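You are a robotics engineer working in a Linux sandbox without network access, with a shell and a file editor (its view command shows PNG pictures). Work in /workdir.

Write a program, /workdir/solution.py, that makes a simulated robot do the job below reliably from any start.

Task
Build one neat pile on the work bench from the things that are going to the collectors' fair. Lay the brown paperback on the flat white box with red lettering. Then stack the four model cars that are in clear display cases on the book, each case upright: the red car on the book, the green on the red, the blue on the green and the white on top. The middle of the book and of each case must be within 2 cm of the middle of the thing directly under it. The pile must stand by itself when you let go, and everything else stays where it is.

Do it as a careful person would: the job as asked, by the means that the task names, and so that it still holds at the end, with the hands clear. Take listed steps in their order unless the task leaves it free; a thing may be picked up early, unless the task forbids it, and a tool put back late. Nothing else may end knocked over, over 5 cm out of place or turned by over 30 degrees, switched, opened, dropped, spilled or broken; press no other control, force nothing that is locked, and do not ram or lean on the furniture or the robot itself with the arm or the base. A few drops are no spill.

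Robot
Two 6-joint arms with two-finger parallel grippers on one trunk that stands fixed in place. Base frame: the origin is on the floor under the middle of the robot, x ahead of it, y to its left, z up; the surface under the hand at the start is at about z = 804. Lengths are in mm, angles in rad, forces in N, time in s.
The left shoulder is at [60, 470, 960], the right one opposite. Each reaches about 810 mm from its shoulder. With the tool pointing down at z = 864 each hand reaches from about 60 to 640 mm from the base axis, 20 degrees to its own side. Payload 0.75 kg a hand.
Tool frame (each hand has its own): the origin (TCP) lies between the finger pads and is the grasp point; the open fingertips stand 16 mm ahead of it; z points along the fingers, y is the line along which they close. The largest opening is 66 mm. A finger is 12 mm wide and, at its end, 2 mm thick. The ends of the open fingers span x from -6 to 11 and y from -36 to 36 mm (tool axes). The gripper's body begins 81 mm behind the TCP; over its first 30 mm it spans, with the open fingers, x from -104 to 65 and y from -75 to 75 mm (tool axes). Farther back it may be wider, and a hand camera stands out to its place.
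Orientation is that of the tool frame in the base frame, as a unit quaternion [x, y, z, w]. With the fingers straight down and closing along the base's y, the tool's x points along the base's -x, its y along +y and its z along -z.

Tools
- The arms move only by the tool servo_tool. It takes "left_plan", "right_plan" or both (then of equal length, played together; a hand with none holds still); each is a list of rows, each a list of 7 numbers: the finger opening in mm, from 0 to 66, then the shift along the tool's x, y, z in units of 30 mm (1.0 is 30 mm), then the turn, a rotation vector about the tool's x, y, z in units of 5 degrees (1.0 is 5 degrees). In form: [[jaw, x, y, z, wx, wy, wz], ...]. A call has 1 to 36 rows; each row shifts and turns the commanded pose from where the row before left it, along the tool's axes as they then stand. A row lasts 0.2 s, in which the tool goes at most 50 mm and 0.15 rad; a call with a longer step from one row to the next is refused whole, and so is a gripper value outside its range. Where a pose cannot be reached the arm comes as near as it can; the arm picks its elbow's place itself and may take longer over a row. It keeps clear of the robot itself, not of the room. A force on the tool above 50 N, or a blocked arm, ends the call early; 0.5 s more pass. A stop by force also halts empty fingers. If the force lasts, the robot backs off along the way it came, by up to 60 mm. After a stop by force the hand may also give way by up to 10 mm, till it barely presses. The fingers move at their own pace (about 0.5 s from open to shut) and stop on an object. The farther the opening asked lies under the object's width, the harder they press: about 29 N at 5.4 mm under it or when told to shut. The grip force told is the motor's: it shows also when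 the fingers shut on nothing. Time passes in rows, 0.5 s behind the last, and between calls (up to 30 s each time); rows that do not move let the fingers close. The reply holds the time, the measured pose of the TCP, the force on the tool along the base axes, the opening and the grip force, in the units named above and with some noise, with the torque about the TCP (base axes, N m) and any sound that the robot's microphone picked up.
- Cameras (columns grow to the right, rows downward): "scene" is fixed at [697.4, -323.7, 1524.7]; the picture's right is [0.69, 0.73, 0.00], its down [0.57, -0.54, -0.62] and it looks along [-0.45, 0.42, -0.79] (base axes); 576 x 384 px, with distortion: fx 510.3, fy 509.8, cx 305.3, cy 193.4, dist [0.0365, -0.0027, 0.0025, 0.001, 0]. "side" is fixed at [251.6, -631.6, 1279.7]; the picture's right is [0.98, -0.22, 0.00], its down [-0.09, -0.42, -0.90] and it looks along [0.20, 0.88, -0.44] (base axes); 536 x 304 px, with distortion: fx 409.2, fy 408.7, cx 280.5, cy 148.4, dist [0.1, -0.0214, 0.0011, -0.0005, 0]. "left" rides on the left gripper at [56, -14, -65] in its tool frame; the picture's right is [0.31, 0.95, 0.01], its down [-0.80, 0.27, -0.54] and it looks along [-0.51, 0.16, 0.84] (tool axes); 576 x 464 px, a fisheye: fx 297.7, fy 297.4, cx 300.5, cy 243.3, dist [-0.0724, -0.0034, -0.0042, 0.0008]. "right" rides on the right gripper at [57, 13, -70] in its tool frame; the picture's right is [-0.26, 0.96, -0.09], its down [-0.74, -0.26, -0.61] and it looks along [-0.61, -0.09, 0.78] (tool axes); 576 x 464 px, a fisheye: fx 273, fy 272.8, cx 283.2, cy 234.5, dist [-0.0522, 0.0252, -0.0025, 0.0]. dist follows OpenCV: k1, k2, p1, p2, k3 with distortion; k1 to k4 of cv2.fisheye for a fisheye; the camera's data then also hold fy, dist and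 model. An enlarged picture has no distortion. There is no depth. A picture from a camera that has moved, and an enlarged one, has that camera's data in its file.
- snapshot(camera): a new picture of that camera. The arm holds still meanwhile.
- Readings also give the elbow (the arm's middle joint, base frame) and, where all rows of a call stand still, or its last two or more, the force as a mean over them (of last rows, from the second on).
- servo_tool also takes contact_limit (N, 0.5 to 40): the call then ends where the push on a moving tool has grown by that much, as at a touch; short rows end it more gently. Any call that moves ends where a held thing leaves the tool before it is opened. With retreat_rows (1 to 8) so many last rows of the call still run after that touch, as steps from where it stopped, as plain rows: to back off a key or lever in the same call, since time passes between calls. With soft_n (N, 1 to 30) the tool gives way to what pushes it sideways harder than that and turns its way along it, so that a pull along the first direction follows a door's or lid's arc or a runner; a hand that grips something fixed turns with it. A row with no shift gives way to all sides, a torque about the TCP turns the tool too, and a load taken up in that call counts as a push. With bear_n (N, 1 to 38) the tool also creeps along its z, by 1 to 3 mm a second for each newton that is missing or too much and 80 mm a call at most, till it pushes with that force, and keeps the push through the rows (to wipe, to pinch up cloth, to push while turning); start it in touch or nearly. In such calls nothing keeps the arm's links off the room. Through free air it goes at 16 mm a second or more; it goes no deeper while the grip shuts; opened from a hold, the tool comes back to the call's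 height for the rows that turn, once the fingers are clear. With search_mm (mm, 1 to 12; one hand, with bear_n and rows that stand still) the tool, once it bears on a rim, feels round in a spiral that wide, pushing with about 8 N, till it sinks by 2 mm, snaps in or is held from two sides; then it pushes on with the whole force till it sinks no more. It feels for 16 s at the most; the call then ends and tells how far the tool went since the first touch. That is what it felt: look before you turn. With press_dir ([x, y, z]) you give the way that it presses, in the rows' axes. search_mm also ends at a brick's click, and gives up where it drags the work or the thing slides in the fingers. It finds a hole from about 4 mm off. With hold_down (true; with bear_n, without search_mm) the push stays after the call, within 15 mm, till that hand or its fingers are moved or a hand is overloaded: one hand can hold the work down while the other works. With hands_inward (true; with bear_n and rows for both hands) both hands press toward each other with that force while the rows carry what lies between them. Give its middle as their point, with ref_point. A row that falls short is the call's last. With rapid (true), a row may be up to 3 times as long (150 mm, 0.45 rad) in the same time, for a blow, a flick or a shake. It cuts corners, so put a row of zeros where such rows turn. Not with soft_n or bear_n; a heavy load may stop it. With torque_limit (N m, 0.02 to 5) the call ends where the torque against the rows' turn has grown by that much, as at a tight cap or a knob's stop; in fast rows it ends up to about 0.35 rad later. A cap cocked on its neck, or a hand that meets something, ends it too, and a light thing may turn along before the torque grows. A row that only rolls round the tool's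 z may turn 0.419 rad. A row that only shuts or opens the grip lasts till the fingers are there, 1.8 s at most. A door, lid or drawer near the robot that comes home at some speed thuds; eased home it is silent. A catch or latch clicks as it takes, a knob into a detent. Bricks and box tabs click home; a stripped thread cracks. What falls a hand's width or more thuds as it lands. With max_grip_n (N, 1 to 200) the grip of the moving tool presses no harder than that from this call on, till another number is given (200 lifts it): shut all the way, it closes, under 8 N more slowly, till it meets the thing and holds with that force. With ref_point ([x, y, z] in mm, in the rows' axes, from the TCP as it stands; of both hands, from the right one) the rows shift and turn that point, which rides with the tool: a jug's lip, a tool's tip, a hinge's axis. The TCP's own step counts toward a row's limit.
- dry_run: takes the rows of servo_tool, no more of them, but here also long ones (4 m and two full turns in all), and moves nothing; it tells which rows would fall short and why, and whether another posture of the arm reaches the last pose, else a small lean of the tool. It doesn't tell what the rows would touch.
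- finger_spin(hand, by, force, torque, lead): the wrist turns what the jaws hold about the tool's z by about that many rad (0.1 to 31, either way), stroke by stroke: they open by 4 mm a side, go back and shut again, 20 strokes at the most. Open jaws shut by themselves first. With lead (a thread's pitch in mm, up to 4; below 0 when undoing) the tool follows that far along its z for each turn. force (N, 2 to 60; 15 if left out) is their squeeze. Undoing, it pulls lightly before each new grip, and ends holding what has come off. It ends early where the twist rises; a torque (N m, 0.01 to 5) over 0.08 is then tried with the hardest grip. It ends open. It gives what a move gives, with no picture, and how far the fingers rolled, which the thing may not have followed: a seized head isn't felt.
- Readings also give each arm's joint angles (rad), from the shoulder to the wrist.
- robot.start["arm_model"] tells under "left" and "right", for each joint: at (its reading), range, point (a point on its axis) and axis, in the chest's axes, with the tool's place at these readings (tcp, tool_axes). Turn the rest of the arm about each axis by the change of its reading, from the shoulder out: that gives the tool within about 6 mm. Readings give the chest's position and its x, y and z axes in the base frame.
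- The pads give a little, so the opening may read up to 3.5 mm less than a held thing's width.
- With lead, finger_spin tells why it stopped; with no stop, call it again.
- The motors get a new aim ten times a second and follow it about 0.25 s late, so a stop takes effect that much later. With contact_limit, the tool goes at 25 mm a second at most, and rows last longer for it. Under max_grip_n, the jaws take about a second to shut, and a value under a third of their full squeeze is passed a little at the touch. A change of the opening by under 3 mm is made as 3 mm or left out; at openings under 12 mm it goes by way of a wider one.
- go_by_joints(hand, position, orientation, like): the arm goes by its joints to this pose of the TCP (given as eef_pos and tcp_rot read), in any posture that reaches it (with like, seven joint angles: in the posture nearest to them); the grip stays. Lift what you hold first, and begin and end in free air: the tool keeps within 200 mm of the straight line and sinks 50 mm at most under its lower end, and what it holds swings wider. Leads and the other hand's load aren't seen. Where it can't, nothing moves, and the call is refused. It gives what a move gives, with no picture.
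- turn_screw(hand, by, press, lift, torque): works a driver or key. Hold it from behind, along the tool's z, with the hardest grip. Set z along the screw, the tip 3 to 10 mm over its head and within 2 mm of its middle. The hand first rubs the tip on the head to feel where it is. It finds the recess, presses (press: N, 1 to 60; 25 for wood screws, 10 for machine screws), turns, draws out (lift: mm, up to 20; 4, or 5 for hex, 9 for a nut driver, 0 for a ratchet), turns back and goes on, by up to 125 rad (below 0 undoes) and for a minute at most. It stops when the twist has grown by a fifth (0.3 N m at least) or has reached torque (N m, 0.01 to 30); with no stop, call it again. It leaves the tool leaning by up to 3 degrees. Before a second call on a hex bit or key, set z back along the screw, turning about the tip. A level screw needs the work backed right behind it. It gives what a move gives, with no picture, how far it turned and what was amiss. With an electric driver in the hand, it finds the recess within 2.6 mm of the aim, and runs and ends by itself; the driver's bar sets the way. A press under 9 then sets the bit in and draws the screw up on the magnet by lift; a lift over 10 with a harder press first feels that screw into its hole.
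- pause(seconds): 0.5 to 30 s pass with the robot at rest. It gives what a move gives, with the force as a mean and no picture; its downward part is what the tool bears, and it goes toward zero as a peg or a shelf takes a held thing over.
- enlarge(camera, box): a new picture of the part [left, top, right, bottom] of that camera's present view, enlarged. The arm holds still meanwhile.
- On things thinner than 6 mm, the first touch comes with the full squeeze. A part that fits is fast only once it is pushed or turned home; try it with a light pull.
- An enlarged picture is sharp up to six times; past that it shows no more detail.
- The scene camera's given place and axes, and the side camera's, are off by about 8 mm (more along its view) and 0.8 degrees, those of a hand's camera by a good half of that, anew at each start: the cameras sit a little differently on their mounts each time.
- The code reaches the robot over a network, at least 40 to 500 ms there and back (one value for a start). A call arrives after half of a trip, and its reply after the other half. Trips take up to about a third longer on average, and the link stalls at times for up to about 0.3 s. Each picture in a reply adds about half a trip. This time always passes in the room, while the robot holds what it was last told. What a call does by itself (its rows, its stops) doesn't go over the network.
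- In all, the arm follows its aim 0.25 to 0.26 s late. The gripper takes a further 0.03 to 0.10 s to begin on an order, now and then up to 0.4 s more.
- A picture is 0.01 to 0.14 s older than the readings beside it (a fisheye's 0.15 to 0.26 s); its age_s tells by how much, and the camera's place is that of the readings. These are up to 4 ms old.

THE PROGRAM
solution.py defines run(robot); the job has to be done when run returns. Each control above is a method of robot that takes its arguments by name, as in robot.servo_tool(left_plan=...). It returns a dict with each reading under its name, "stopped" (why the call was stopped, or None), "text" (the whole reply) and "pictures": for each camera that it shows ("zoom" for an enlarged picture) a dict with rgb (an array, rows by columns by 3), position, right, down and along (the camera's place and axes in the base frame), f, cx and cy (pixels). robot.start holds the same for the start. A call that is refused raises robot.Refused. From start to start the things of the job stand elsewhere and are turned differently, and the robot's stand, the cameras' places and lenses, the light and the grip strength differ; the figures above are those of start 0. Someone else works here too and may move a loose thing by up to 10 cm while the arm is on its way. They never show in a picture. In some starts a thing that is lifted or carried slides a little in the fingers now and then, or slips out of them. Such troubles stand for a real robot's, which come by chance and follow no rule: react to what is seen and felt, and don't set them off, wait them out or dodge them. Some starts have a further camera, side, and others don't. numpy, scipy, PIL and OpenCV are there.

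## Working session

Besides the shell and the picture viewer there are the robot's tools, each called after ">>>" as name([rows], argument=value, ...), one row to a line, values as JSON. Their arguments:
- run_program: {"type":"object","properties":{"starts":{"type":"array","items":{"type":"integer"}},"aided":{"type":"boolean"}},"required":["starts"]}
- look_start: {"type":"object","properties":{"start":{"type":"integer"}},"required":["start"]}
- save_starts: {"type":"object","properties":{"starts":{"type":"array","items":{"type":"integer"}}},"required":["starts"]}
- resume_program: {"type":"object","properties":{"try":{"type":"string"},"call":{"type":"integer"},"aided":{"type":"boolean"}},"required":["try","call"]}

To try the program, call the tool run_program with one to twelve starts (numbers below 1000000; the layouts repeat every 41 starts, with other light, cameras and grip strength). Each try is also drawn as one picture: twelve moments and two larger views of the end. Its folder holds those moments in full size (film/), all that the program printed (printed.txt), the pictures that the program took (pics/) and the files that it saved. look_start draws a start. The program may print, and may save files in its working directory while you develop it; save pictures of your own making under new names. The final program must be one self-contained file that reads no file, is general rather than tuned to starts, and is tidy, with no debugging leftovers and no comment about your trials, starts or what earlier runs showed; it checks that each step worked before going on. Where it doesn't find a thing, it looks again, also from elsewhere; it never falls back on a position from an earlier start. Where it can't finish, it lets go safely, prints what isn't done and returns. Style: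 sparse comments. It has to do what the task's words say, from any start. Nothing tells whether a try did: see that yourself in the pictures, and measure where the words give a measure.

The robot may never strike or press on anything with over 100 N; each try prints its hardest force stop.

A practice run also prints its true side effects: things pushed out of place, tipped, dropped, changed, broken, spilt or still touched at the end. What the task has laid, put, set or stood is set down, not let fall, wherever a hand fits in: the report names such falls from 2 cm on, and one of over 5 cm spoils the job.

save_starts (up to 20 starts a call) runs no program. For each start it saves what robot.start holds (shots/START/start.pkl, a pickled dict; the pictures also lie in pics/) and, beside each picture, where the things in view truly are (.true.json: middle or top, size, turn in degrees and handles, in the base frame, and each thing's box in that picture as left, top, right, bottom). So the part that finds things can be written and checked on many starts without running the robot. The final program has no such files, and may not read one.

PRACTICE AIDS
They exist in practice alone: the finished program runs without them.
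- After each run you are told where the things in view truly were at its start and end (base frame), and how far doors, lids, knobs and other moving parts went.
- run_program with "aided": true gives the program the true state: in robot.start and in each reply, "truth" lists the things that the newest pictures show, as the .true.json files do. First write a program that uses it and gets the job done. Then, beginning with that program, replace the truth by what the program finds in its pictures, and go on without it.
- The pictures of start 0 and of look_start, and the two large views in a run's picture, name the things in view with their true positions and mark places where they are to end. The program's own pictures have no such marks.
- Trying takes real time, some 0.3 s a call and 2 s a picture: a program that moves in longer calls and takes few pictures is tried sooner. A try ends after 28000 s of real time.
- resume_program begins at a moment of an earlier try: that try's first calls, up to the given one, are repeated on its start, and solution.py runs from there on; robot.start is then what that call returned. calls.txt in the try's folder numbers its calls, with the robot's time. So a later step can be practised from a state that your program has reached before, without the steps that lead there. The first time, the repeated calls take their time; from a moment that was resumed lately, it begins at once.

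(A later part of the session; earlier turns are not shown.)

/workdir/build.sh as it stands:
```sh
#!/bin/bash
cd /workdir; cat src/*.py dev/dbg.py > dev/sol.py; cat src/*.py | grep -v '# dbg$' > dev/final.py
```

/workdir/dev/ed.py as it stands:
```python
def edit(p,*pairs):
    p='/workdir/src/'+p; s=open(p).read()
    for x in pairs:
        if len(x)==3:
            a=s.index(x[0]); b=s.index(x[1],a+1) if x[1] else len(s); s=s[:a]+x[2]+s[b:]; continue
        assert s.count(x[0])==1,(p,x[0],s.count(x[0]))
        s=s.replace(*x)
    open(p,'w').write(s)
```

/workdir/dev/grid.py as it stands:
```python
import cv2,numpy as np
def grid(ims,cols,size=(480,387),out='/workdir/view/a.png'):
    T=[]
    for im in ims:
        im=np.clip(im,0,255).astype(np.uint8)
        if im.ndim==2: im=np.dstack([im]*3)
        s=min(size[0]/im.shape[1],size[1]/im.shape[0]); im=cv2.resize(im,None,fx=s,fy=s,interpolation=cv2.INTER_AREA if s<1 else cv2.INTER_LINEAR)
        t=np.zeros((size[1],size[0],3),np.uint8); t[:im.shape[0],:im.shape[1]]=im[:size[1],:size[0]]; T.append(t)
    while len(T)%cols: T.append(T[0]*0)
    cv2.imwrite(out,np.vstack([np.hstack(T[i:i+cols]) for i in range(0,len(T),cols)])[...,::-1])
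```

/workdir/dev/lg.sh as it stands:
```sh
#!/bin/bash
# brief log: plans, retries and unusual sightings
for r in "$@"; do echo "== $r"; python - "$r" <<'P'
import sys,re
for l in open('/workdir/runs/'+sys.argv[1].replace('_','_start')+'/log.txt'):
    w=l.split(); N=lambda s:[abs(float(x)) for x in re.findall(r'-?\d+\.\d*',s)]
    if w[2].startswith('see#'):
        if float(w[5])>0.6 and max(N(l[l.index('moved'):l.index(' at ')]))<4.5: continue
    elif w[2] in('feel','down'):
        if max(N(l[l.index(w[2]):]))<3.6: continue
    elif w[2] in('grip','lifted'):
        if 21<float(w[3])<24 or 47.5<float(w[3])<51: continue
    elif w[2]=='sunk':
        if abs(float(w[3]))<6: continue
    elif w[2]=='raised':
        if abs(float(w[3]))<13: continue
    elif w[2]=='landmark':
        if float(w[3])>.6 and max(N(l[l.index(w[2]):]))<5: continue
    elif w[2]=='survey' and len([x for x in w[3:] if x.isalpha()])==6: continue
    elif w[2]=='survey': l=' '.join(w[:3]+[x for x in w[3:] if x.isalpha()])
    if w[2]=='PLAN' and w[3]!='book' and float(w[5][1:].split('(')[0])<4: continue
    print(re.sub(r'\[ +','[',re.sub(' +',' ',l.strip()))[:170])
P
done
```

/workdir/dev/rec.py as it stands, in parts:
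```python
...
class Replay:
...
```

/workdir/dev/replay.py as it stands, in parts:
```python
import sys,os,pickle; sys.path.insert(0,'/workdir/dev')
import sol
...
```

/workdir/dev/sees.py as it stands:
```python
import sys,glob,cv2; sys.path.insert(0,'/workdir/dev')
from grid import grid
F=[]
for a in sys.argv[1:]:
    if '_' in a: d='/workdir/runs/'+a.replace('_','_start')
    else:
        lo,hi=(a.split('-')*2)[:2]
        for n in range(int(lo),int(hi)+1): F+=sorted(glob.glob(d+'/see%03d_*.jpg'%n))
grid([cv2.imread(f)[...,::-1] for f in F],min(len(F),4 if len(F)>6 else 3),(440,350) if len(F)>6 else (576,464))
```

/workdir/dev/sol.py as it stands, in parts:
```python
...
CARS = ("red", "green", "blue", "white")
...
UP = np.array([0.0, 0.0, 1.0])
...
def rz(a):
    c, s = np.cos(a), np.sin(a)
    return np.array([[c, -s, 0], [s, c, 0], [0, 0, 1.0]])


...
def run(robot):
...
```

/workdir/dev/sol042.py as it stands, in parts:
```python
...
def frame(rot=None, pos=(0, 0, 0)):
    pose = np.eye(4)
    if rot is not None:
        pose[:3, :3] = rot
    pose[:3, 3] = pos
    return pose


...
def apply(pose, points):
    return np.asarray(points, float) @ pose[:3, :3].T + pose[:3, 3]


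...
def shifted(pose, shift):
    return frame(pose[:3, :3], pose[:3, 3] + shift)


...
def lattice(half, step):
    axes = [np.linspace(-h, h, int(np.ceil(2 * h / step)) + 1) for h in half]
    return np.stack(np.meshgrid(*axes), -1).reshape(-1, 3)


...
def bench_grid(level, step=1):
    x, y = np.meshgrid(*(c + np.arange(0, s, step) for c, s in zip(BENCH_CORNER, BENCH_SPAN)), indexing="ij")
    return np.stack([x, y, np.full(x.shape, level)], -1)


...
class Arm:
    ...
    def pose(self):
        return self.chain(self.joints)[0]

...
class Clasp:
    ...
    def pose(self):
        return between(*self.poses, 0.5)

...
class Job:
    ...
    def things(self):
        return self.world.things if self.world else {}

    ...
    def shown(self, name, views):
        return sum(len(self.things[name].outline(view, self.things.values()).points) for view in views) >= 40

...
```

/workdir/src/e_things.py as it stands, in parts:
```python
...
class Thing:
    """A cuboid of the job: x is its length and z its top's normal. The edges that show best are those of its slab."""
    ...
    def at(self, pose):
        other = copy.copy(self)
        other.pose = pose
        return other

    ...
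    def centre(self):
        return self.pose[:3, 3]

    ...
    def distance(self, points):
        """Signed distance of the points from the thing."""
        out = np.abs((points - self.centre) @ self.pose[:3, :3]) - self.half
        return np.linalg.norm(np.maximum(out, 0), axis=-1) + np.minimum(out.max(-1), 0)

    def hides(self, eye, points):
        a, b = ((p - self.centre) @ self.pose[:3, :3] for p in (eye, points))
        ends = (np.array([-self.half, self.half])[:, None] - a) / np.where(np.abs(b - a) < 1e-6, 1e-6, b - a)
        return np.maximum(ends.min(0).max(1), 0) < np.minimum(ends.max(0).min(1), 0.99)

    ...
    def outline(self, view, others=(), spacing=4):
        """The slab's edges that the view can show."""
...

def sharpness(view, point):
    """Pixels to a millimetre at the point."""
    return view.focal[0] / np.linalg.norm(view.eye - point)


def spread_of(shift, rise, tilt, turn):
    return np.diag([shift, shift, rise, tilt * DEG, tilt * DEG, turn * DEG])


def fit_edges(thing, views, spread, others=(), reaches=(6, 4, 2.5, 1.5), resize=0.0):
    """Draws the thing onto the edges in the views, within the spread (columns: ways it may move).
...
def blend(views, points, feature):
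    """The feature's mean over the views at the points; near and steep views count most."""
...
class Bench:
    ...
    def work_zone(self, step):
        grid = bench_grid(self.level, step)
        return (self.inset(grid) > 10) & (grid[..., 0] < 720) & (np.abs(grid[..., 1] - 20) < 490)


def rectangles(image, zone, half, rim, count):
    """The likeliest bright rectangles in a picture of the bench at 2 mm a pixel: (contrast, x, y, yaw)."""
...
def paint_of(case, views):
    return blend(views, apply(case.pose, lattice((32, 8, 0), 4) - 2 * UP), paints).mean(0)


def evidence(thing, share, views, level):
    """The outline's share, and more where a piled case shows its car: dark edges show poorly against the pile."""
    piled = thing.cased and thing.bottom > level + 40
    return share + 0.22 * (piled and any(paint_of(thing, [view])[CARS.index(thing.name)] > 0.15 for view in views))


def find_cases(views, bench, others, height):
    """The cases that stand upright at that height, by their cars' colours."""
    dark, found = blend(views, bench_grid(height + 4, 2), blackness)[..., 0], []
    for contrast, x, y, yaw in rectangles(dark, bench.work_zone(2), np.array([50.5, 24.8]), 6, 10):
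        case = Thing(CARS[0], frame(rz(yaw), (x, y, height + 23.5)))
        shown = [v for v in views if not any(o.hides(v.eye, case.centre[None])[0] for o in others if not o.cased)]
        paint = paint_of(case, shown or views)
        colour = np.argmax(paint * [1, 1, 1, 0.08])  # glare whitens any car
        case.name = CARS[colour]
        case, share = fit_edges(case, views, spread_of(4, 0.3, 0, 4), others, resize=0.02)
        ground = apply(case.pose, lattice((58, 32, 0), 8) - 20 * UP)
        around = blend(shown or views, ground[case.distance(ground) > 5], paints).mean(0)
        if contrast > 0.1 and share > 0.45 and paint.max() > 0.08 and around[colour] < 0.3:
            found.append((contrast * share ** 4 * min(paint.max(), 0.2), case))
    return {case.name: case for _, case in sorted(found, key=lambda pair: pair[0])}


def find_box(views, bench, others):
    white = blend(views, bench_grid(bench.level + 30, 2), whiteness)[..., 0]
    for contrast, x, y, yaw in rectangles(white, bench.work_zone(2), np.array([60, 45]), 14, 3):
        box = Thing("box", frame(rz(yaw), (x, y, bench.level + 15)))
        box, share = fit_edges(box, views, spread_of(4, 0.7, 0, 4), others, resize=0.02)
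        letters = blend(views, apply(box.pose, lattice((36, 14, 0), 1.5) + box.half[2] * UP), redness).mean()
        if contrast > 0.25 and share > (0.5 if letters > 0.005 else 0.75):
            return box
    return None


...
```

>>> run_program(starts=[956,1289,623,1067])

```text
start 956: the program ran to its end; ended at 626 s after 423 calls; force stops 0; side effects: none; picture: runs/042_start956/film.png
truly, at the start (base frame, mm): paperback middle [445.0, 233.0, 855.0], turned 97.0 degrees; document box middle [373.0, 108.0, 807.0], turned -29.0 degrees; cased model car middle [518.0, 139.0, 815.0], turned 21.0 degrees; cased model car middle [477.0, -31.0, 815.0], turned 5.0 degrees; cased model car middle [419.0, -276.0, 815.0], turned -84.0 degrees; cased model car middle [594.0, -283.0, 815.0], turned -90.0 degrees; scrap sedan middle [507.0, 733.0, 803.0], turned -93.0 degrees; scrap coupe middle [535.0, 837.0, 802.0], turned -77.0 degrees; rear wheels middle [579.0, 651.0, 807.0], turned to -0.0 degrees (shut 0.0, open 360.0); rear wheels middle [513.0, 520.0, 809.0], turned to -0.0 degrees (shut 0.0, open 360.0); torn mould middle [469.0, 936.0, 799.0], turned -95.0 degrees; rebuilt coupe middle [592.0, 632.0, 802.0], turned -55.0 degrees; rebuilt sedan middle [530.0, 504.0, 803.0], turned -43.0 degrees; front wheels middle [605.0, 613.0, 807.0], turned to -0.0 degrees (shut 0.0, open 360.0); front wheels middle [548.0, 488.0, 809.0], turned to -0.0 degrees (shut 0.0, open 360.0); scrap tray middle [592.0, 950.0, 806.0], turned 7.0 degrees
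truly, at the end (base frame, mm): paperback middle [369.0, 93.0, 833.0], turned 72.0 degrees; document box middle [373.0, 108.0, 807.0], turned -29.0 degrees; cased model car middle [371.0, 95.0, 867.0], turned -29.0 degrees; cased model car middle [372.0, 93.0, 914.0], turned -29.0 degrees; cased model car middle [372.0, 93.0, 961.0], turned -30.0 degrees; cased model car middle [373.0, 93.0, 1008.0], turned -30.0 degrees; parts box middle [434.0, 322.0, 819.0], turned -83.0 degrees; rebuilt sedan middle [530.0, 504.0, 803.0], turned -43.0 degrees; front wheels middle [548.0, 488.0, 809.0], turned to -0.0 degrees (shut 0.0, open 360.0)
truly, parts that move: rear wheels turns from 0 (shut) to 360 (open) degrees: -0 at the start, -0 to -0 on the way, -0 at the end; rear wheels turns from 0 (shut) to 360 (open) degrees: -0 at the start, -0 to -0 on the way, -0 at the end; front wheels turns from 0 (shut) to 360 (open) degrees: -0 at the start, -0 to -0 on the way, -0 at the end; front wheels turns from 0 (shut) to 360 (open) degrees: -0 at the start, -0 to -0 on the way, -0 at the end; rear wheels turns from 0 (shut) to 360 (open) degrees: -0 at the start, -0 to -0 on the way, -0 at the end; front wheels turns from 0 (shut) to 360 (open) degrees: -0 at the start, -0 to -0 on the way, -0 at the end; buffer switch turns from -12 (shut) to 12 (open) degrees: -12 at the start, -12 to -12 on the way, -12 at the end; sealer switch turns from -12 (shut) to 12 (open) degrees: -12 at the start, -12 to -12 on the way, -12 at the end

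start 1289: the program ran to its end; ended at 915 s after 568 calls; force stops 0; side effects: bench case tipped; picture: runs/042_start1289/film.png
truly, at the start (base frame, mm): paperback middle [454.0, 313.0, 856.0], turned -85.0 degrees; document box middle [342.0, 54.0, 808.0], turned 129.0 degrees; cased model car middle [517.0, 207.0, 816.0], turned 18.0 degrees; cased model car middle [637.0, 104.0, 816.0], turned 18.0 degrees; cased model car middle [369.0, -119.0, 816.0], turned -86.0 degrees; cased model car middle [474.0, -25.0, 816.0], turned -69.0 degrees; parts box middle [454.0, 312.0, 819.0], turned -85.0 degrees; dull fastback body shell middle [580.0, 328.0, 801.0], turned -47.0 degrees; dull van body shell middle [631.0, 218.0, 807.0], turned -86.0 degrees; rebuilt sedan middle [526.0, 430.0, 804.0], turned -86.0 degrees
truly, at the end (base frame, mm): paperback middle [340.0, 56.0, 834.0], turned 93.0 degrees; document box middle [342.0, 54.0, 808.0], turned 129.0 degrees; cased model car middle [310.0, 96.0, 868.0], turned -50.0 degrees; cased model car middle [385.0, -3.0, 896.0], turned 119.0 degrees; cased model car middle [369.0, -119.0, 816.0], turned -86.0 degrees; cased model car middle [474.0, -26.0, 816.0], turned -69.0 degrees; parts box middle [453.0, 317.0, 819.0], turned -83.0 degrees; rebuilt sedan middle [526.0, 430.0, 804.0], turned -86.0 degrees
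truly, parts that move: rear wheels turns from 0 (shut) to 360 (open) degrees: -0 at the start, -0 to -0 on the way, -0 at the end; front wheels turns from 0 (shut) to 360 (open) degrees: -0 at the start, -0 to -0 on the way, -0 at the end; rear wheels turns from 0 (shut) to 360 (open) degrees: -0 at the start, -0 to -0 on the way, -0 at the end; rear wheels turns from 0 (shut) to 360 (open) degrees: -0 at the start, -0 to -0 on the way, -0 at the end; front wheels turns from 0 (shut) to 360 (open) degrees: -0 at the start, -0 to -0 on the way, -0 at the end; front wheels turns from 0 (shut) to 360 (open) degrees: -0 at the start, -0 to -0 on the way, -0 at the end; sealer switch turns from -12 (shut) to 12 (open) degrees: -12 at the start, -12 to -12 on the way, -12 at the end; battery contact spring slides from 0 (shut) to 2 (open) mm: -0 at the start, -0 to -0 on the way, -0 at the end
Looking again: the green cannot be set down as it sits in the fingers.
Looking again: the red is not where it should be.
Looking again: the green is not where it should be.
Looking again: not found: green.
Looking again: not found: green.
Looking again: not found: green.
Looking again: not found: green.
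Not done (not found: green). Not on the pile: red, green, blue, white

start 623: the program ran to its end; ended at 511 s after 367 calls; force stops 0; side effects: none; picture: runs/042_start623/film.png
truly, at the start (base frame, mm): paperback middle [456.0, 144.0, 851.0], turned 88.0 degrees; document box middle [312.0, 100.0, 818.0], turned -37.0 degrees; cased model car middle [464.0, 15.0, 826.0], turned -5.0 degrees; cased model car middle [587.0, 7.0, 826.0], turned -11.0 degrees; cased model car middle [331.0, -131.0, 826.0], turned -84.0 degrees; cased model car middle [524.0, -257.0, 826.0], turned -77.0 degrees; paint jar cap middle [592.0, -203.0, 843.0], turned -82.0 degrees; paint jar middle [592.0, -203.0, 820.0], turned -82.0 degrees; paint jar cap middle [641.0, -97.0, 843.0], turned -41.0 degrees; flat rechargeable battery middle [615.0, -288.0, 810.0], turned 3.0 degrees; parts box middle [459.0, 234.0, 830.0], turned -92.0 degrees; paint jar middle [641.0, -97.0, 820.0], turned -41.0 degrees; paint jar cap middle [697.0, -233.0, 843.0], turned -24.0 degrees; flat rechargeable battery middle [599.0, -401.0, 810.0], turned 5.0 degrees; flat rechargeable battery middle [633.0, -362.0, 810.0], turned -6.0 degrees; paint jar middle [697.0, -233.0, 820.0], turned -24.0 degrees
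truly, at the end (base frame, mm): paperback middle [312.0, 100.0, 843.0], turned 165.0 degrees; document box middle [312.0, 100.0, 817.0], turned -37.0 degrees; cased model car middle [313.0, 98.0, 878.0], turned -129.0 degrees; cased model car middle [315.0, 97.0, 925.0], turned -130.0 degrees; cased model car middle [316.0, 98.0, 972.0], turned -129.0 degrees; cased model car middle [317.0, 100.0, 1019.0], turned 51.0 degrees; resin window mould middle [525.0, -476.0, 810.0], turned -77.0 degrees; parts box middle [459.0, 234.0, 830.0], turned -92.0 degrees; resin window mould middle [553.0, -570.0, 810.0], turned -82.0 degrees
truly, parts that move: rear wheels turns from 0 (shut) to 360 (open) degrees: -0 at the start, -0 to -0 on the way, -0 at the end; front wheels turns from 0 (shut) to 360 (open) degrees: -0 at the start, -0 to -0 on the way, -0 at the end; front wheels turns from 0 (shut) to 360 (open) degrees: -0 at the start, -0 to -0 on the way, -0 at the end; press lever turns from 0 (shut) to 85 (open) degrees: -0 at the start, -0 to -0 on the way, -0 at the end; press ram slides from 0 (shut) to 52 (open) mm: 0 at the start, 0 to 0 on the way, 0 at the end; rear wheels turns from 0 (shut) to 360 (open) degrees: -0 at the start, -0 to -0 on the way, -0 at the end; rear wheels turns from 0 (shut) to 360 (open) degrees: -0 at the start, -0 to -0 on the way, -0 at the end; front wheels turns from 0 (shut) to 360 (open) degrees: -0 at the start, -0 to -0 on the way, -0 at the end
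Looking again: a move was stopped: stopped in row 14 (left hand): the held thing left the tool; the commanded pose is now the measured one.

start 1067: the program ran to its end; ended at 388 s after 290 calls; force stops 0; side effects: none; picture: runs/042_start1067/film.png
truly, at the start (base frame, mm): paperback middle [478.0, 105.0, 838.0], turned 86.0 degrees; document box middle [332.0, 105.0, 814.0], turned 22.0 degrees; cased model car middle [494.0, -14.0, 822.0], turned 5.0 degrees; cased model car middle [564.0, -76.0, 822.0], turned -3.0 degrees; cased model car middle [380.0, -314.0, 822.0], turned -110.0 degrees; cased model car middle [425.0, -171.0, 822.0], turned -102.0 degrees; flat rechargeable battery middle [548.0, -315.0, 806.0], turned -30.0 degrees; paint jar cap middle [595.0, -194.0, 839.0], turned -121.0 degrees; paint jar middle [595.0, -194.0, 816.0], turned -121.0 degrees; scrap sedan middle [640.0, 611.0, 810.0], turned -105.0 degrees; paint jar cap middle [655.0, -183.0, 839.0], turned -143.0 degrees; flat rechargeable battery middle [601.0, -379.0, 806.0], turned -4.0 degrees; paint jar middle [655.0, -183.0, 816.0], turned -143.0 degrees; torn mould middle [642.0, 818.0, 806.0], turned -107.0 degrees; scrap coupe middle [688.0, 708.0, 809.0], turned -89.0 degrees; paint jar cap middle [705.0, -240.0, 839.0], turned -85.0 degrees
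truly, at the end (base frame, mm): paperback middle [328.0, 118.0, 840.0], turned -67.0 degrees; document box middle [332.0, 105.0, 814.0], turned 22.0 degrees; cased model car middle [326.0, 116.0, 874.0], turned 21.0 degrees; cased model car middle [327.0, 117.0, 921.0], turned 21.0 degrees; cased model car middle [326.0, 117.0, 968.0], turned -159.0 degrees; cased model car middle [327.0, 116.0, 1015.0], turned -159.0 degrees; charged rechargeable battery middle [551.0, -454.0, 806.0], turned -24.0 degrees; resin window mould middle [544.0, -585.0, 806.0], turned -85.0 degrees; parts box middle [488.0, 222.0, 824.0], turned -95.0 degrees
truly, parts that move: front wheels turns from 0 (shut) to 360 (open) degrees: -0 at the start, -0 to -0 on the way, -0 at the end; rear wheels turns from 0 (shut) to 360 (open) degrees: -0 at the start, -0 to -0 on the way, -0 at the end; front wheels turns from 0 (shut) to 360 (open) degrees: -0 at the start, -0 to -0 on the way, -0 at the end; rear wheels turns from 0 (shut) to 360 (open) degrees: -0 at the start, -0 to -0 on the way, -0 at the end; front wheels turns from 0 (shut) to 360 (open) degrees: -0 at the start, -0 to -0 on the way, -0 at the end; rear wheels turns from 0 (shut) to 360 (open) degrees: -0 at the start, -0 to -0 on the way, -0 at the end; battery contact spring slides from 0 (shut) to 2 (open) mm: -0 at the start, -0 to -0 on the way, -0 at the end; press lever turns from 0 (shut) to 85 (open) degrees: -0 at the start, -0 to -0 on the way, -0 at the end
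```

```bash
cd /workdir; dev/lg.sh 042_1289 042_956 042_623 042_1067
```

```text
== 042_1289
[44 68s] PLAN green left c30.5(12.5 6.1) tip[-11. -4. -10.] head 3>-61 pitch 49>49 jaw66 [646. 104.6 810.5] > [326. 336. 810.5] -45
[60 107s] grip 51.2
[61 110s] lifted 51.2
[69 125s] RETRY the green cannot be set down as it sits in the fingers
[112 202s] see#8 red share 0.37 [69, 59] moved [0.5 4.6 -0.3] [0. 0. -0.] at [539.1 168.1 840.7]
[112 202s] RETRY the red is not where it should be
[170 286s] PLAN book left c12.2(3.9 5.5) tip[-62. -4. 0.] head -70>-36 pitch 6>31 jaw66 [463. 315.7 850.5] > [345.8 60.4 828.3] -51
[280 470s] see#19 red share 0.48 [69] moved [-8.7 9.4 0.1] [-0. 0. -0.8] at [517. 217.9 810.7]
[287 481s] see#20 red share 0.52 [42] moved [-0.9 -0.1 0.4] [-0. 0.1 0.1] at [516.2 217.8 811.1]
[292 488s] see#21 red share 0.36 [36, 58] moved [-2.1 0.1 0. ] [0.3 -1.3 0. ] at [515.9 216.4 883.2]
[296 497s] see#22 red share 0.37 [36, 45] moved [0.3 0.1 1.7] [-0.1 -0.1 -0.1] at [349.6 58.6 908.1]
[305 512s] see#24 red share 0.28 [74, 70] moved [1.9 -1.7 0.4] [0. -0. 0.7] at [350.5 56.8 863.2]
[332 556s] see#31 red share 0.24 [0, 70] moved [-0.2 0. 0. ] [0. 0. -0.2] at [350.2 56.8 863.2]
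[343 573s] see#32 green share 0.27 [65, 70] moved [1.4 -1.4 0.9] [0. -0. -3.2] at [351.9 55.4 911.1]
[343 573s] RETRY the green is not where it should be
[400 657s] survey white blue red book box
[400 657s] RETRY not found: green
[456 744s] survey red blue white book box
[456 744s] RETRY not found: green
[512 829s] survey red blue white book box
[512 829s] RETRY not found: green
[568 914s] survey white blue red book box
[568 914s] RETRY not found: green
== 042_956
[44 57s] PLAN book left c16.3(1.5 11.5) tip[-18. -32. 0.] head -23>31 pitch 20>25 jaw66 [447.9 232.1 855.7] > [363.7 88.1 833.5] -29
[70 115s] see#5 book share 0.86 [97, 195] moved [-3.2 0.1 3.2] [-5. -2.1 -0.3] at [449.7 233.7 915.6]
[144 213s] PLAN book left c16.4(0.9 14.7) tip[-24. -42. 0.] head 31>31 pitch 18>19 jaw66 [365. 83.1 833.4] > [368.9 97.1 833.7] -29
[166 246s] see#16 book share 0.92 [110, 173] moved [-3. -2.6 5.4] [2.3 -4.8 -0.1] at [363.7 88.6 850.9]
[181 269s] PLAN book left c16.7(1.0 14.9) tip[-24. -42. 0.] head 30>30 pitch 18>19 jaw66 [369.7 92.3 833.2] > [369.4 96.9 833.7] -30
[201 298s] see#25 book share 0.83 [104, 171] moved [-5.5 0.4 5.7] [3.1 -5.1 0.7] at [366.7 98.4 850.3]
[249 372s] PLAN green left c27.2(9.9 2.0) tip[30. -4. -11.] head -18>-52 pitch 59>59 jaw66 [477.8 -32.2 816.4] > [373.3 94. 916.3] -30
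[269 399s] grip 54.7
[270 402s] lifted 54.7
[385 569s] PLAN white left c4.8(0.0 0.0) tip[12. 0. -11.] head -45>-30 pitch 62>62 jaw66 [437.8 -83.2 816.8] > [374.3 92.7 1009. ] 150
== 042_623
[45 57s] PLAN book left c20.7(4.4 6.5) tip[65. 38. 0.] head -58>-98 pitch 28>25 jaw66 [458.4 141.9 848.9] > [312.2 99.3 841.3] 52
[73 116s] landmark 0.94 [6.4 -0.4 -4.5]
[166 238s] RETRY a move was stopped: stopped in row 14 (left hand): the held thing left the tool; the commanded pose is now the measured one
[239 326s] see#17 red share 0.81 [29] moved [-5.3 4.8 -0.1] [0.1 0.1 -0.1] at [414.2 51.5 823.9]
[245 333s] see#18 red share 0.97 [41, 48] moved [6.7 -5.6 0.6] [0.4 -0.4 0.3] at [424.4 42.1 888.5]
[327 452s] PLAN white right c6.6(4.6 0.0) tip[12. 0. -11.] head -77>51 pitch 62>62 jaw57 [523.9 -260. 823.7] > [315.8 97.2 1017.4] -129
[354 490s] see#46 blue share 0.60 [0, 62] moved [-0.2 0.3 -0. ] [-0. 0. -0.3] at [315.6 97.5 970.4]
[357 496s] down [1.2 1.7 4.8]
[363 504s] see#48 blue share 0.56 [20, 52] moved [0.3 0.7 0. ] [-0. -0. 0.1] at [316.1 97.9 970.5]
== 042_1067
[44 52s] PLAN book left c23.4(2.0 9.1) tip[-49. -37. 0.] head -29>-98 pitch 21>25 jaw66 [485.7 107.5 838.2] > [332.3 122.7 840. ] -158
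[88 134s] see#9 book share 0.77 [223, 202, 223] moved [1.9 -5.5 -0.2] [-0.3 -0.3 -0.5] at [333.4 119.4 839.7]
[252 336s] PLAN white right c4.8(0.0 1.5) tip[-11. 0. -10.] head 78>20 pitch 41>41 jaw66 [430.6 -168.6 822.5] > [335.2 122.1 1015.3] 20
```

View /workdir/runs/042_start1289/film.png

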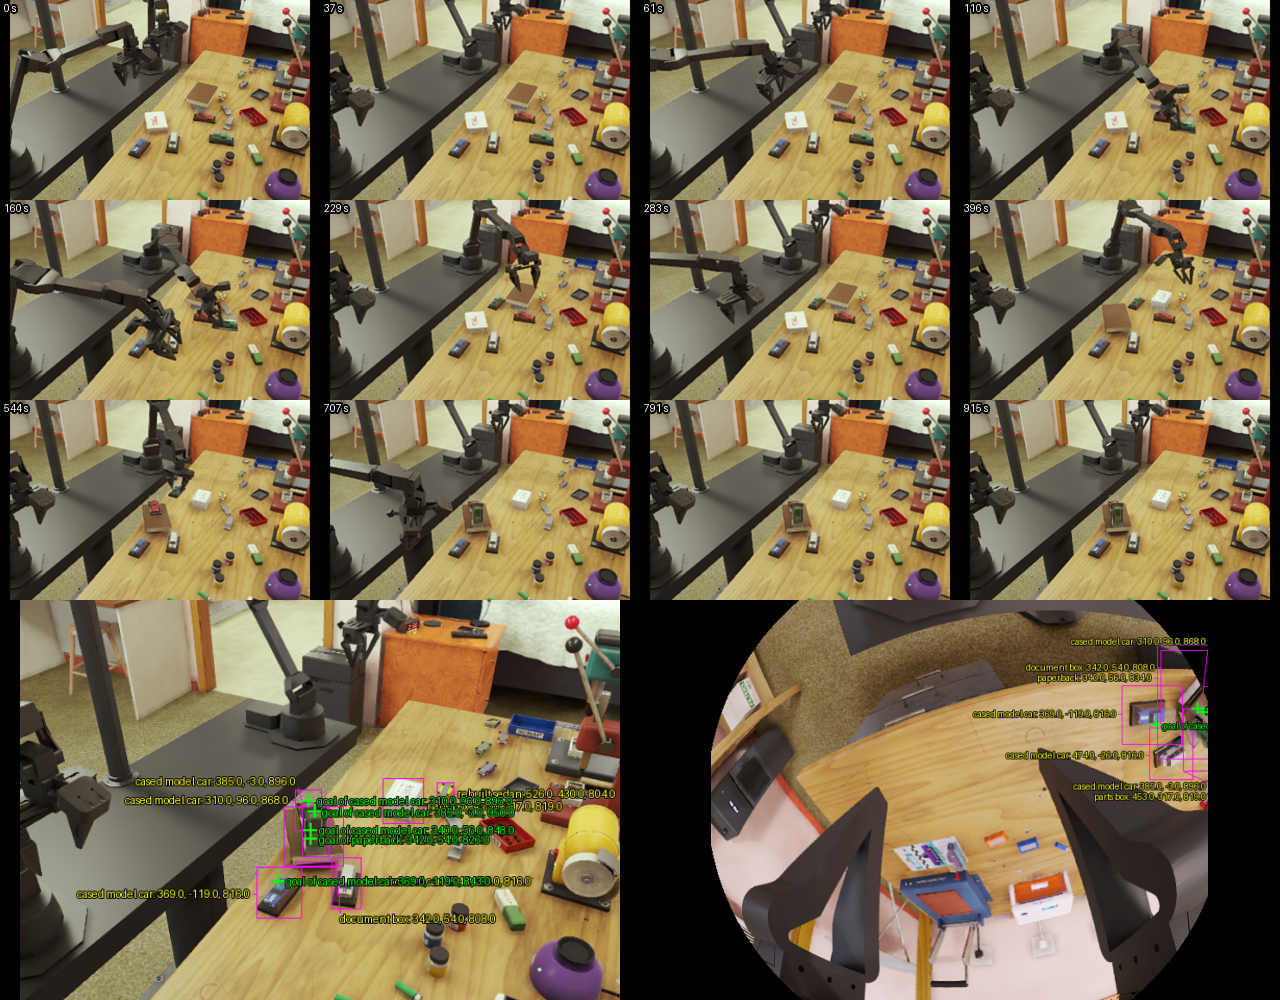

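```bash
cd /workdir; grep "red" runs/042_start1289/log.txt | sed 's/  */ /g; s/\[ /[/g' | cut -c1-230 | head -24; python dev/sees.py 042_1289 8 17-19 21 24
```

```text
[95 171s] survey blue [376.1 -118.7 810.8] red [538.6 163.4 841. ] white [481.5 -24.3 810.3] green [324.5 335.4 854.6] book [464. 316.3 850.6] box [349.5 55.4 802.4]
[107 196s] PLAN red left c0.2(0.0 0.0) tip[1. 0. -11.] head 17>45 pitch 75>75 jaw66 [538.6 163.4 841. ] > [550. 168. 810.5] 45
[112 202s] see#8 red share 0.37 [69, 59] moved [0.5 4.6 -0.3] [0. 0. -0.] at [539.1 168.1 840.7]
[112 202s] RETRY the red is not where it should be
[170 286s] survey red [525.7 208.5 810.6] blue [375.9 -118.4 810.4] green [355.2 250.5 810.7] white [481.5 -24.5 810.7] book [463. 315.7 850.5] box [349.5 55.7 802.3]
[272 459s] survey red [525.7 208.6 810.4] blue [376. -118.6 810.6] green [355.1 250.5 810.8] white [481.9 -25. 810.7] book [348.2 58.4 828.2] box [349.3 55.6 802. ]
[272 459s] PLAN red left c0.1(0.1 0.0) tip[0. 0. -12.] head 44>-51 pitch 90>90 jaw66 [525.7 208.6 810.4] > [348.2 58.4 862.7] -51
[277 465s] see#18 red share 0.86 [74, 59] moved [0.1 -0.2 0.2] [0. -0. -0.1] at [525.7 208.5 810.6]
[280 470s] see#19 red share 0.48 [69] moved [-8.7 9.4 0.1] [-0. 0. -0.8] at [517. 217.9 810.7]
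[287 481s] see#20 red share 0.52 [42] moved [-0.9 -0.1 0.4] [-0. 0.1 0.1] at [516.2 217.8 811.1]
[292 488s] see#21 red share 0.36 [36, 58] moved [-2.1 0.1 0. ] [0.3 -1.3 0. ] at [515.9 216.4 883.2]
[296 497s] see#22 red share 0.37 [36, 45] moved [0.3 0.1 1.7] [-0.1 -0.1 -0.1] at [349.6 58.6 908.1]
[305 512s] see#24 red share 0.28 [74, 70] moved [1.9 -1.7 0.4] [0. -0. 0.7] at [350.5 56.8 863.2]
[332 556s] see#31 red share 0.24 [0, 70] moved [-0.2 0. 0. ] [0. 0. -0.2] at [350.2 56.8 863.2]
[400 657s] survey white [481.9 -24.9 810.7] blue [376.3 -118.3 810.8] red [702.2 356.5 810.1] book [348.3 58.1 827.9] box [349.4 55.8 801.8]
[456 744s] survey red [702.4 357.7 808.8] blue [376.2 -118.8 810.9] white [481.9 -25. 810.6] book [348.4 58.2 828.2] box [350.6 55.7 802.5]
[512 829s] survey red [702.7 357.3 808.5] blue [376.1 -118.6 810.6] white [481.9 -25. 810.7] book [348.3 58.2 828.1] box [349.4 55.6 801.9]
[568 914s] survey white [481.9 -24.9 810.7] blue [376.3 -118.4 810.7] red [703.2 357. 808.2] book [348.4 58.1 827.6] box [349.4 55.8 801.7]
```

View /workdir/view/a.png

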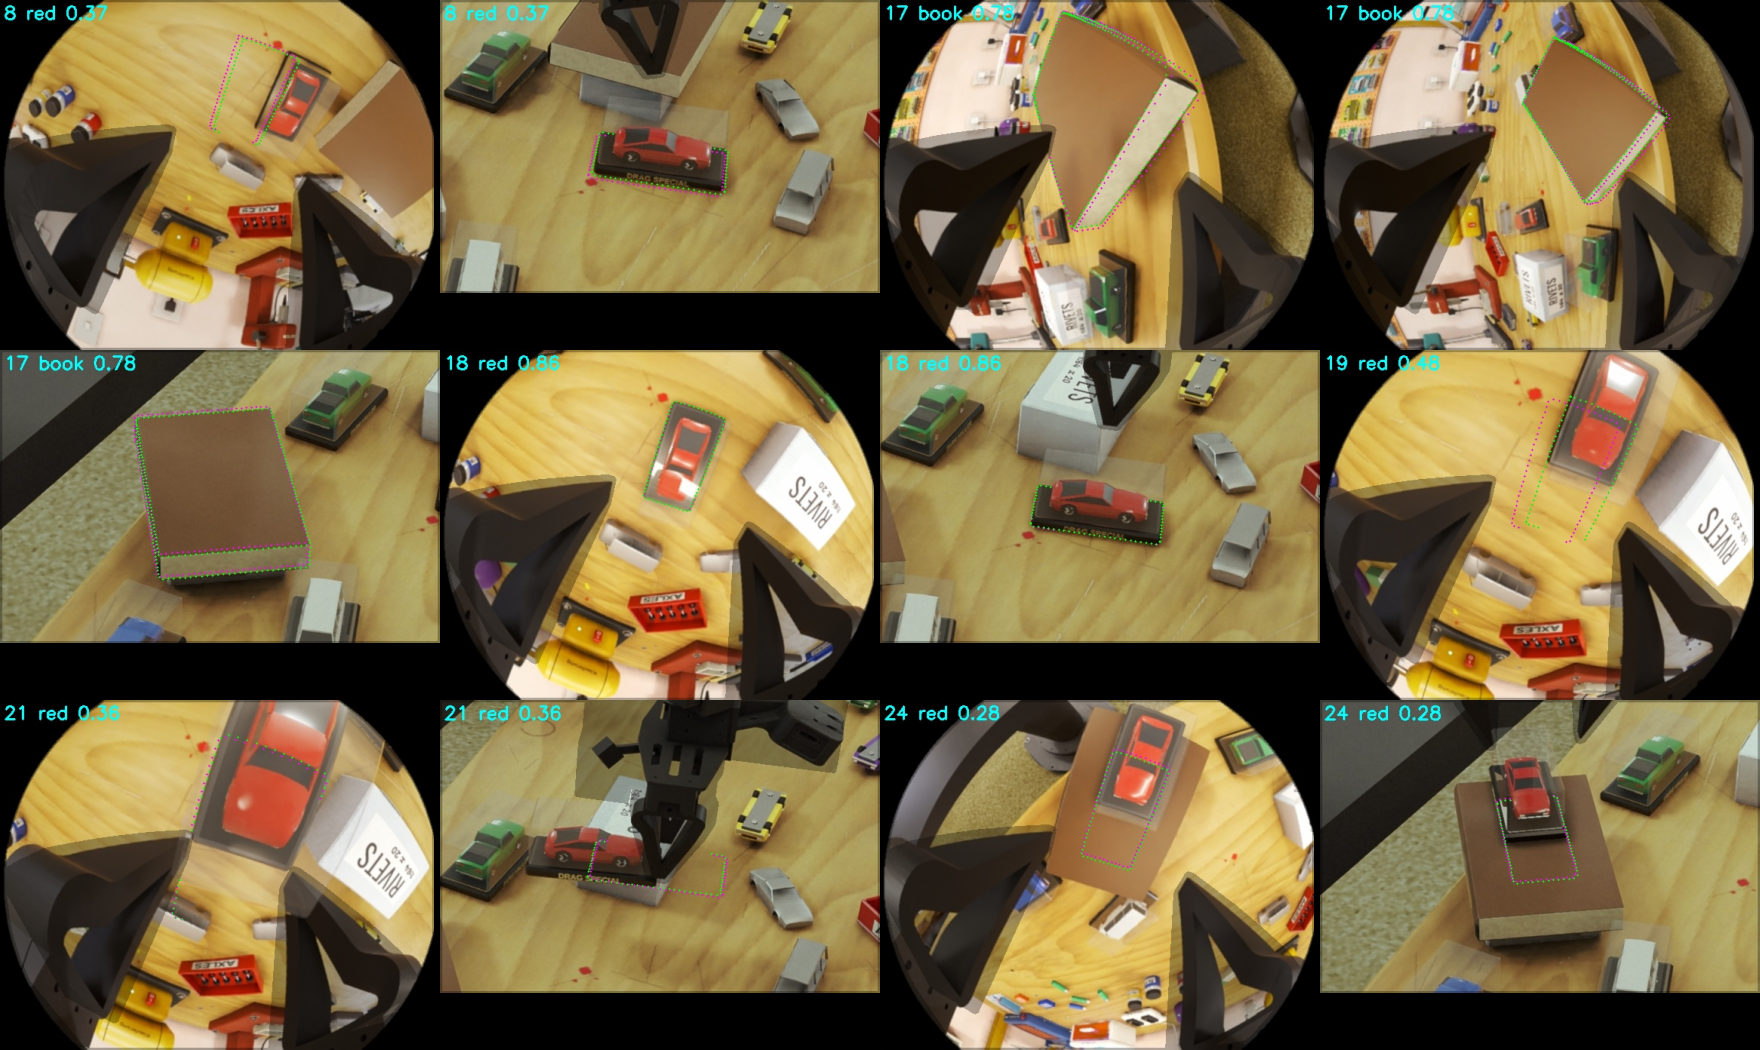

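```bash
cd /workdir && cat > /tmp/e.py <<'E'
import sys; sys.path.insert(0,'/workdir/dev')
from ed import edit
edit('e_things.py',
('def find_cases(views','def find_box(views',
'''def displaced(thing, share, views, others):
    """A thing that was shifted along one of its sides still fits with half its edges. Returns it at its new place
    if it fits much better there, or else None."""
    best, least = None, max(0.62 if thing.cased else 0.72, share + 0.18)
    for axis, shift in itertools.product((0, 1), range(-100, 101, 10)) if share < 0.72 else ():
        if 0 < abs(shift) < 1.7 * thing.half[axis]:
            guess = thing.at(shifted(thing.pose, shift * thing.pose[:3, axis]))
            found, fit = fit_edges(guess, views, spread_of(5, 1, 0.5, 3), others)
            if fit > least and shown(found, views, others):
                if not thing.cased or own_paint(found, views) > own_paint(thing, views):
                    best, least = found, fit
    return best if best and np.linalg.norm(best.centre - thing.centre) > 8 else None


def find_cases(views, bench, others, support):
    """(merit, case) for what may be a case standing upright on the support, or with None on the bench."""
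    height, zone, found = bench.level, bench.work_zone(2), []
    if support:
        height, zone = support.top, support.distance(bench_grid(support.top, 2)) < 8
    dark = blend(views, bench_grid(height + 4, 2), blackness)[..., 0]
    for contrast, x, y, yaw in rectangles(dark, zone, np.array([50.5, 24.8]), 6, 4 if support else 10):
        case = Thing(CARS[0], frame(rz(yaw), (x, y, height + 23.5)))
        clear = [v for v in views if not any(o.hides(v.eye, case.centre[None])[0] for o in others if not o.cased)]
        paint = paint_of(case, clear or views)
        colour = np.argmax(paint * [1, 1, 1, 0.08])  # glare whitens any car
        case.name = CARS[colour]
        case, share = fit_edges(case, views, spread_of(4, 0.3, 0, 4), others, resize=0.02)
        ground = apply(case.pose, lattice((58, 32, 0), 8) - 20 * UP)
        around = blend(clear or views, ground[case.distance(ground) > 5], paints).mean(0)
        if contrast > 0.1 and share > 0.45 and paint.max() > 0.08 and around[colour] < 0.3:
            found.append((contrast * share ** 4 * min(paint.max(), 0.2), case))
    return found


'''),
('''def evidence(thing, share, views, level):''','''def own_paint(case, views):
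    return paint_of(case, views)[CARS.index(case.name)]


def evidence(thing, share, views, level):'''),
('any(paint_of(thing, [view])[CARS.index(thing.name)] > 0.15 for view in views)','any(own_paint(thing, [view]) > 0.15 for view in views)'),
('''def sharpness(view, point):''','''def shown(thing, views, others):
    return sum(len(thing.outline(view, others).points) for view in views) >= 40


def sharpness(view, point):'''),
)
E
python /tmp/e.py && ./build.sh && cat dev/replay.py && cat > dev/t_disp.py <<'E'
"""Replays runs with the code they ran with; collects every sighting and every survey for offline tests."""
import sys,pickle,importlib,time,io,contextlib; sys.path.insert(0,'/workdir/dev')
import numpy as np, rec, sol
for a in sys.argv[1:]:
    old=importlib.import_module('sol'+a.split('_')[0]); r=rec.Replay('/workdir/runs/'+a.replace('_','_start')); n=[0,0,0]
    def hook(job,thing,views,share):
        n[0]+=1
        if share<0.72:
            t=time.time(); others=list(job.things.values()); d=sol.displaced(thing,share,views,others); n[1]+=1; n[2]+=time.time()-t
            if d: print(a,'see#%d'%n[0],thing.name,'%.2f'%share,(d.centre-thing.centre).round(),'%.2f'%sol.fit_edges(d,views,sol.spread_of(1,1,1,1),others)[1],file=sys.stderr)
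    old.dbg_see=hook
    try:
        with contextlib.redirect_stdout(io.StringIO()): old.run(r)
    except rec.End as e: print(a,e)
    print(a,'sightings',n[0],'poor',n[1],'%.1fs'%n[2],flush=True)
E
ls -d runs/0{28,29,30,32,38,42}_* | sed 's/runs.//; s/start//' | tr '\n' ' '
```

```text
import sys,os,pickle; sys.path.insert(0,'/workdir/dev')
import sol
from sol import *
from rec import *
def rundir(a): return '/workdir/runs/'+a.replace('_','_start')
def upto(a,n):
    r=Replay(rundir(a)); r.log=r.log[:n+1]; os.makedirs('/workdir/runs/000_start0',exist_ok=True); DBG.update(robot=r,dir='/workdir/runs/000_start0')
    job=Job(r)
    try: job.work()
    except End as e: print('END',r.n,e)
    return job
028_30 028_36 028_37 028_38 028_39 028_75 029_38 029_41 029_45 029_48 029_55 029_93 030_42 030_43 030_48 030_49 030_79 030_81 032_42 032_48 032_51 032_54 032_57 032_83 038_134 038_139 038_180 038_221 038_52 042_1067 042_1289 042_623 042_956 
```

```bash
cd /workdir/dev; export OMP_NUM_THREADS=1; (python t_disp.py 042_1289 042_956 038_134 038_180 038_52 032_48 032_54 032_83 030_43 030_79 029_38 029_45 029_93 028_36 028_39 > /tmp/d1.txt 2>&1 & python t_disp.py 042_1067 042_623 038_139 038_221 032_42 032_51 032_57 030_49 030_81 029_41 029_55 028_30 028_37 028_75 > /tmp/d2.txt 2>&1; wait); cat /tmp/d1.txt /tmp/d2.txt
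```

```text
Still running in the background as job /tmp/bash_jobs.1000/e8db09be0acc (pid 14686).
```

```bash
for i in $(seq 56); do [ -f /tmp/bash_jobs.1000/e8db09be0acc/rc ] && break; sleep 10; done; cat /tmp/d1.txt /tmp/d2.txt
```

```text
042_1289 see#19 red 0.48 [-49. -15.   1.] 1.00
042_1289 see#21 red 0.36 [-47. -15.  -2.] 0.92
042_1289 see#22 red 0.37 [-31.  39.  -1.] 1.00
042_1289 see#24 red 0.28 [-33.  40.   0.] 0.79
042_1289 see#31 red 0.24 [-33.  40.   0.] 0.76
042_1289 sightings 32 poor 8 3.1s
042_956 sightings 75 poor 1 0.9s
038_134 sightings 61 poor 5 2.1s
038_180 sightings 49 poor 5 2.6s
038_52 sightings 49 poor 6 3.1s
032_48 sightings 53 poor 6 2.1s
032_54 sightings 56 poor 5 1.9s
032_83 sightings 56 poor 4 3.7s
030_43 sightings 68 poor 2 0.6s
030_79 see#9 book 0.60 [ 12. -20.  -0.] 0.84
030_79 sightings 56 poor 15 8.9s
029_38 see#26 red 0.52 [24.  3. -0.] 0.91
029_38 see#27 red 0.57 [23.  3. -0.] 0.94
029_38 see#28 red 0.56 [23.  2. -0.] 0.93
029_38 sightings 66 poor 15 6.8s
029_45 sightings 57 poor 2 0.2s
029_93 sightings 57 poor 4 1.3s
028_36 sightings 51 poor 8 2.9s
028_39 sightings 55 poor 1 0.2s
042_1067 sightings 47 poor 7 3.2s
042_623 sightings 53 poor 4 1.3s
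038_139 sightings 53 poor 11 5.0s
038_221 sightings 52 poor 7 2.6s
032_42 sightings 59 poor 5 3.7s
032_51 sightings 69 poor 2 0.6s
032_57 sightings 77 poor 10 3.7s
030_49 sightings 58 poor 7 2.9s
030_81 sightings 47 poor 1 0.2s
029_41 sightings 45 poor 2 0.6s
029_55 sightings 52 poor 3 1.6s
028_30 sightings 48 poor 3 0.5s
028_37 sightings 45 poor 8 2.7s
028_75 sightings 63 poor 9 2.6s
```

```bash
cd /workdir; grep -B3 -A3 "see#9 " runs/030_start79/log.txt | sed 's/  */ /g; s/\[ /[/g' | cut -c1-230; echo; grep -A12 "see#25 " runs/029_start38/log.txt | sed 's/  */ /g; s/\[ /[/g' | cut -c1-150
```

```text
[75 120s] down [1.2 -0.5 -1.7]
[76 123s] sunk 0.47
[76 123s] sunk 0.47
[86 136s] see#9 book share 0.60 [141, 226, 169] moved [3.3 3.5 0.2] [-0.4 -0.2 0.2] at [282.8 167.2 845.2]
[86 136s] see#10 box share 0.60 [0, 0, 56] moved [-1.1 -0.7 0. ] [0. 0. -0.3] at [278.4 163.1 819. ]
[144 202s] survey red [502.5 126.1 828.4] white [418.6 -231.6 828.8] blue [293.9 -56.3 828.1] green [483.2 -84.4 829.2] box [279.3 163.7 819.3] book [293.1 149.2 844.8]
[144 202s] PLAN book left c11.1(1.6 8.3) tip[-76. 44. 0.] head -88>-88 pitch 25>25 jaw66 [293.1 149.2 844.8] > [279.3 163.7 845.3] -58

[282 444s] see#25 box share 0.94 [42, 22, 44] moved [0.3 -0.6 0.3] [0. 0. -0.6] at [246.4 147.8 822.2]
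[282 444s] PLAN red left c0.0(0.0 0.0) tip[0. 0. -12.] head -31>80 pitch 90>90 jaw66 [500.3 128.4 831.4] > [245.3 147.5 882.9] 80
[288 452s] see#26 red share 0.52 [69, 0] moved [0. -0.3 0.1] [-0. 0. -0.2] at [500.3 128.1 831.5]
[291 457s] see#27 red share 0.57 [69] moved [0.6 -0.1 0. ] [0. 0. -0.1] at [501. 128.1 831.5]
[295 463s] feel [-0.4 0.7 -4.5]
[296 465s] feel [-0.5 1.5 -5.7]
[298 466s] see#28 red share 0.56 [68] moved [-0. 0.2 -0.1] [-0. 0. -0.1] at [500.9 128.3 831.4]
[301 471s] grip 49.3
[302 474s] raised 0.67
[302 474s] lifted 49.3
[305 476s] see#29 red share 0.93 [58, 0] moved [22.8 3.9 -0.4] [0.2 -0.2 -0.7] at [526.9 131.4 902.4]
[305 476s] see#30 red share 0.93 [58, 0] moved [-0. -0. 0.] [0. -0.1 -0. ] at [526.9 131.4 902.4]
[309 483s] see#31 red share 0.83 [43, 40] moved [-0.7 0.3 -0.6] [-3.7 -0. 0.3] at [243.5 149.5 925.8]
```

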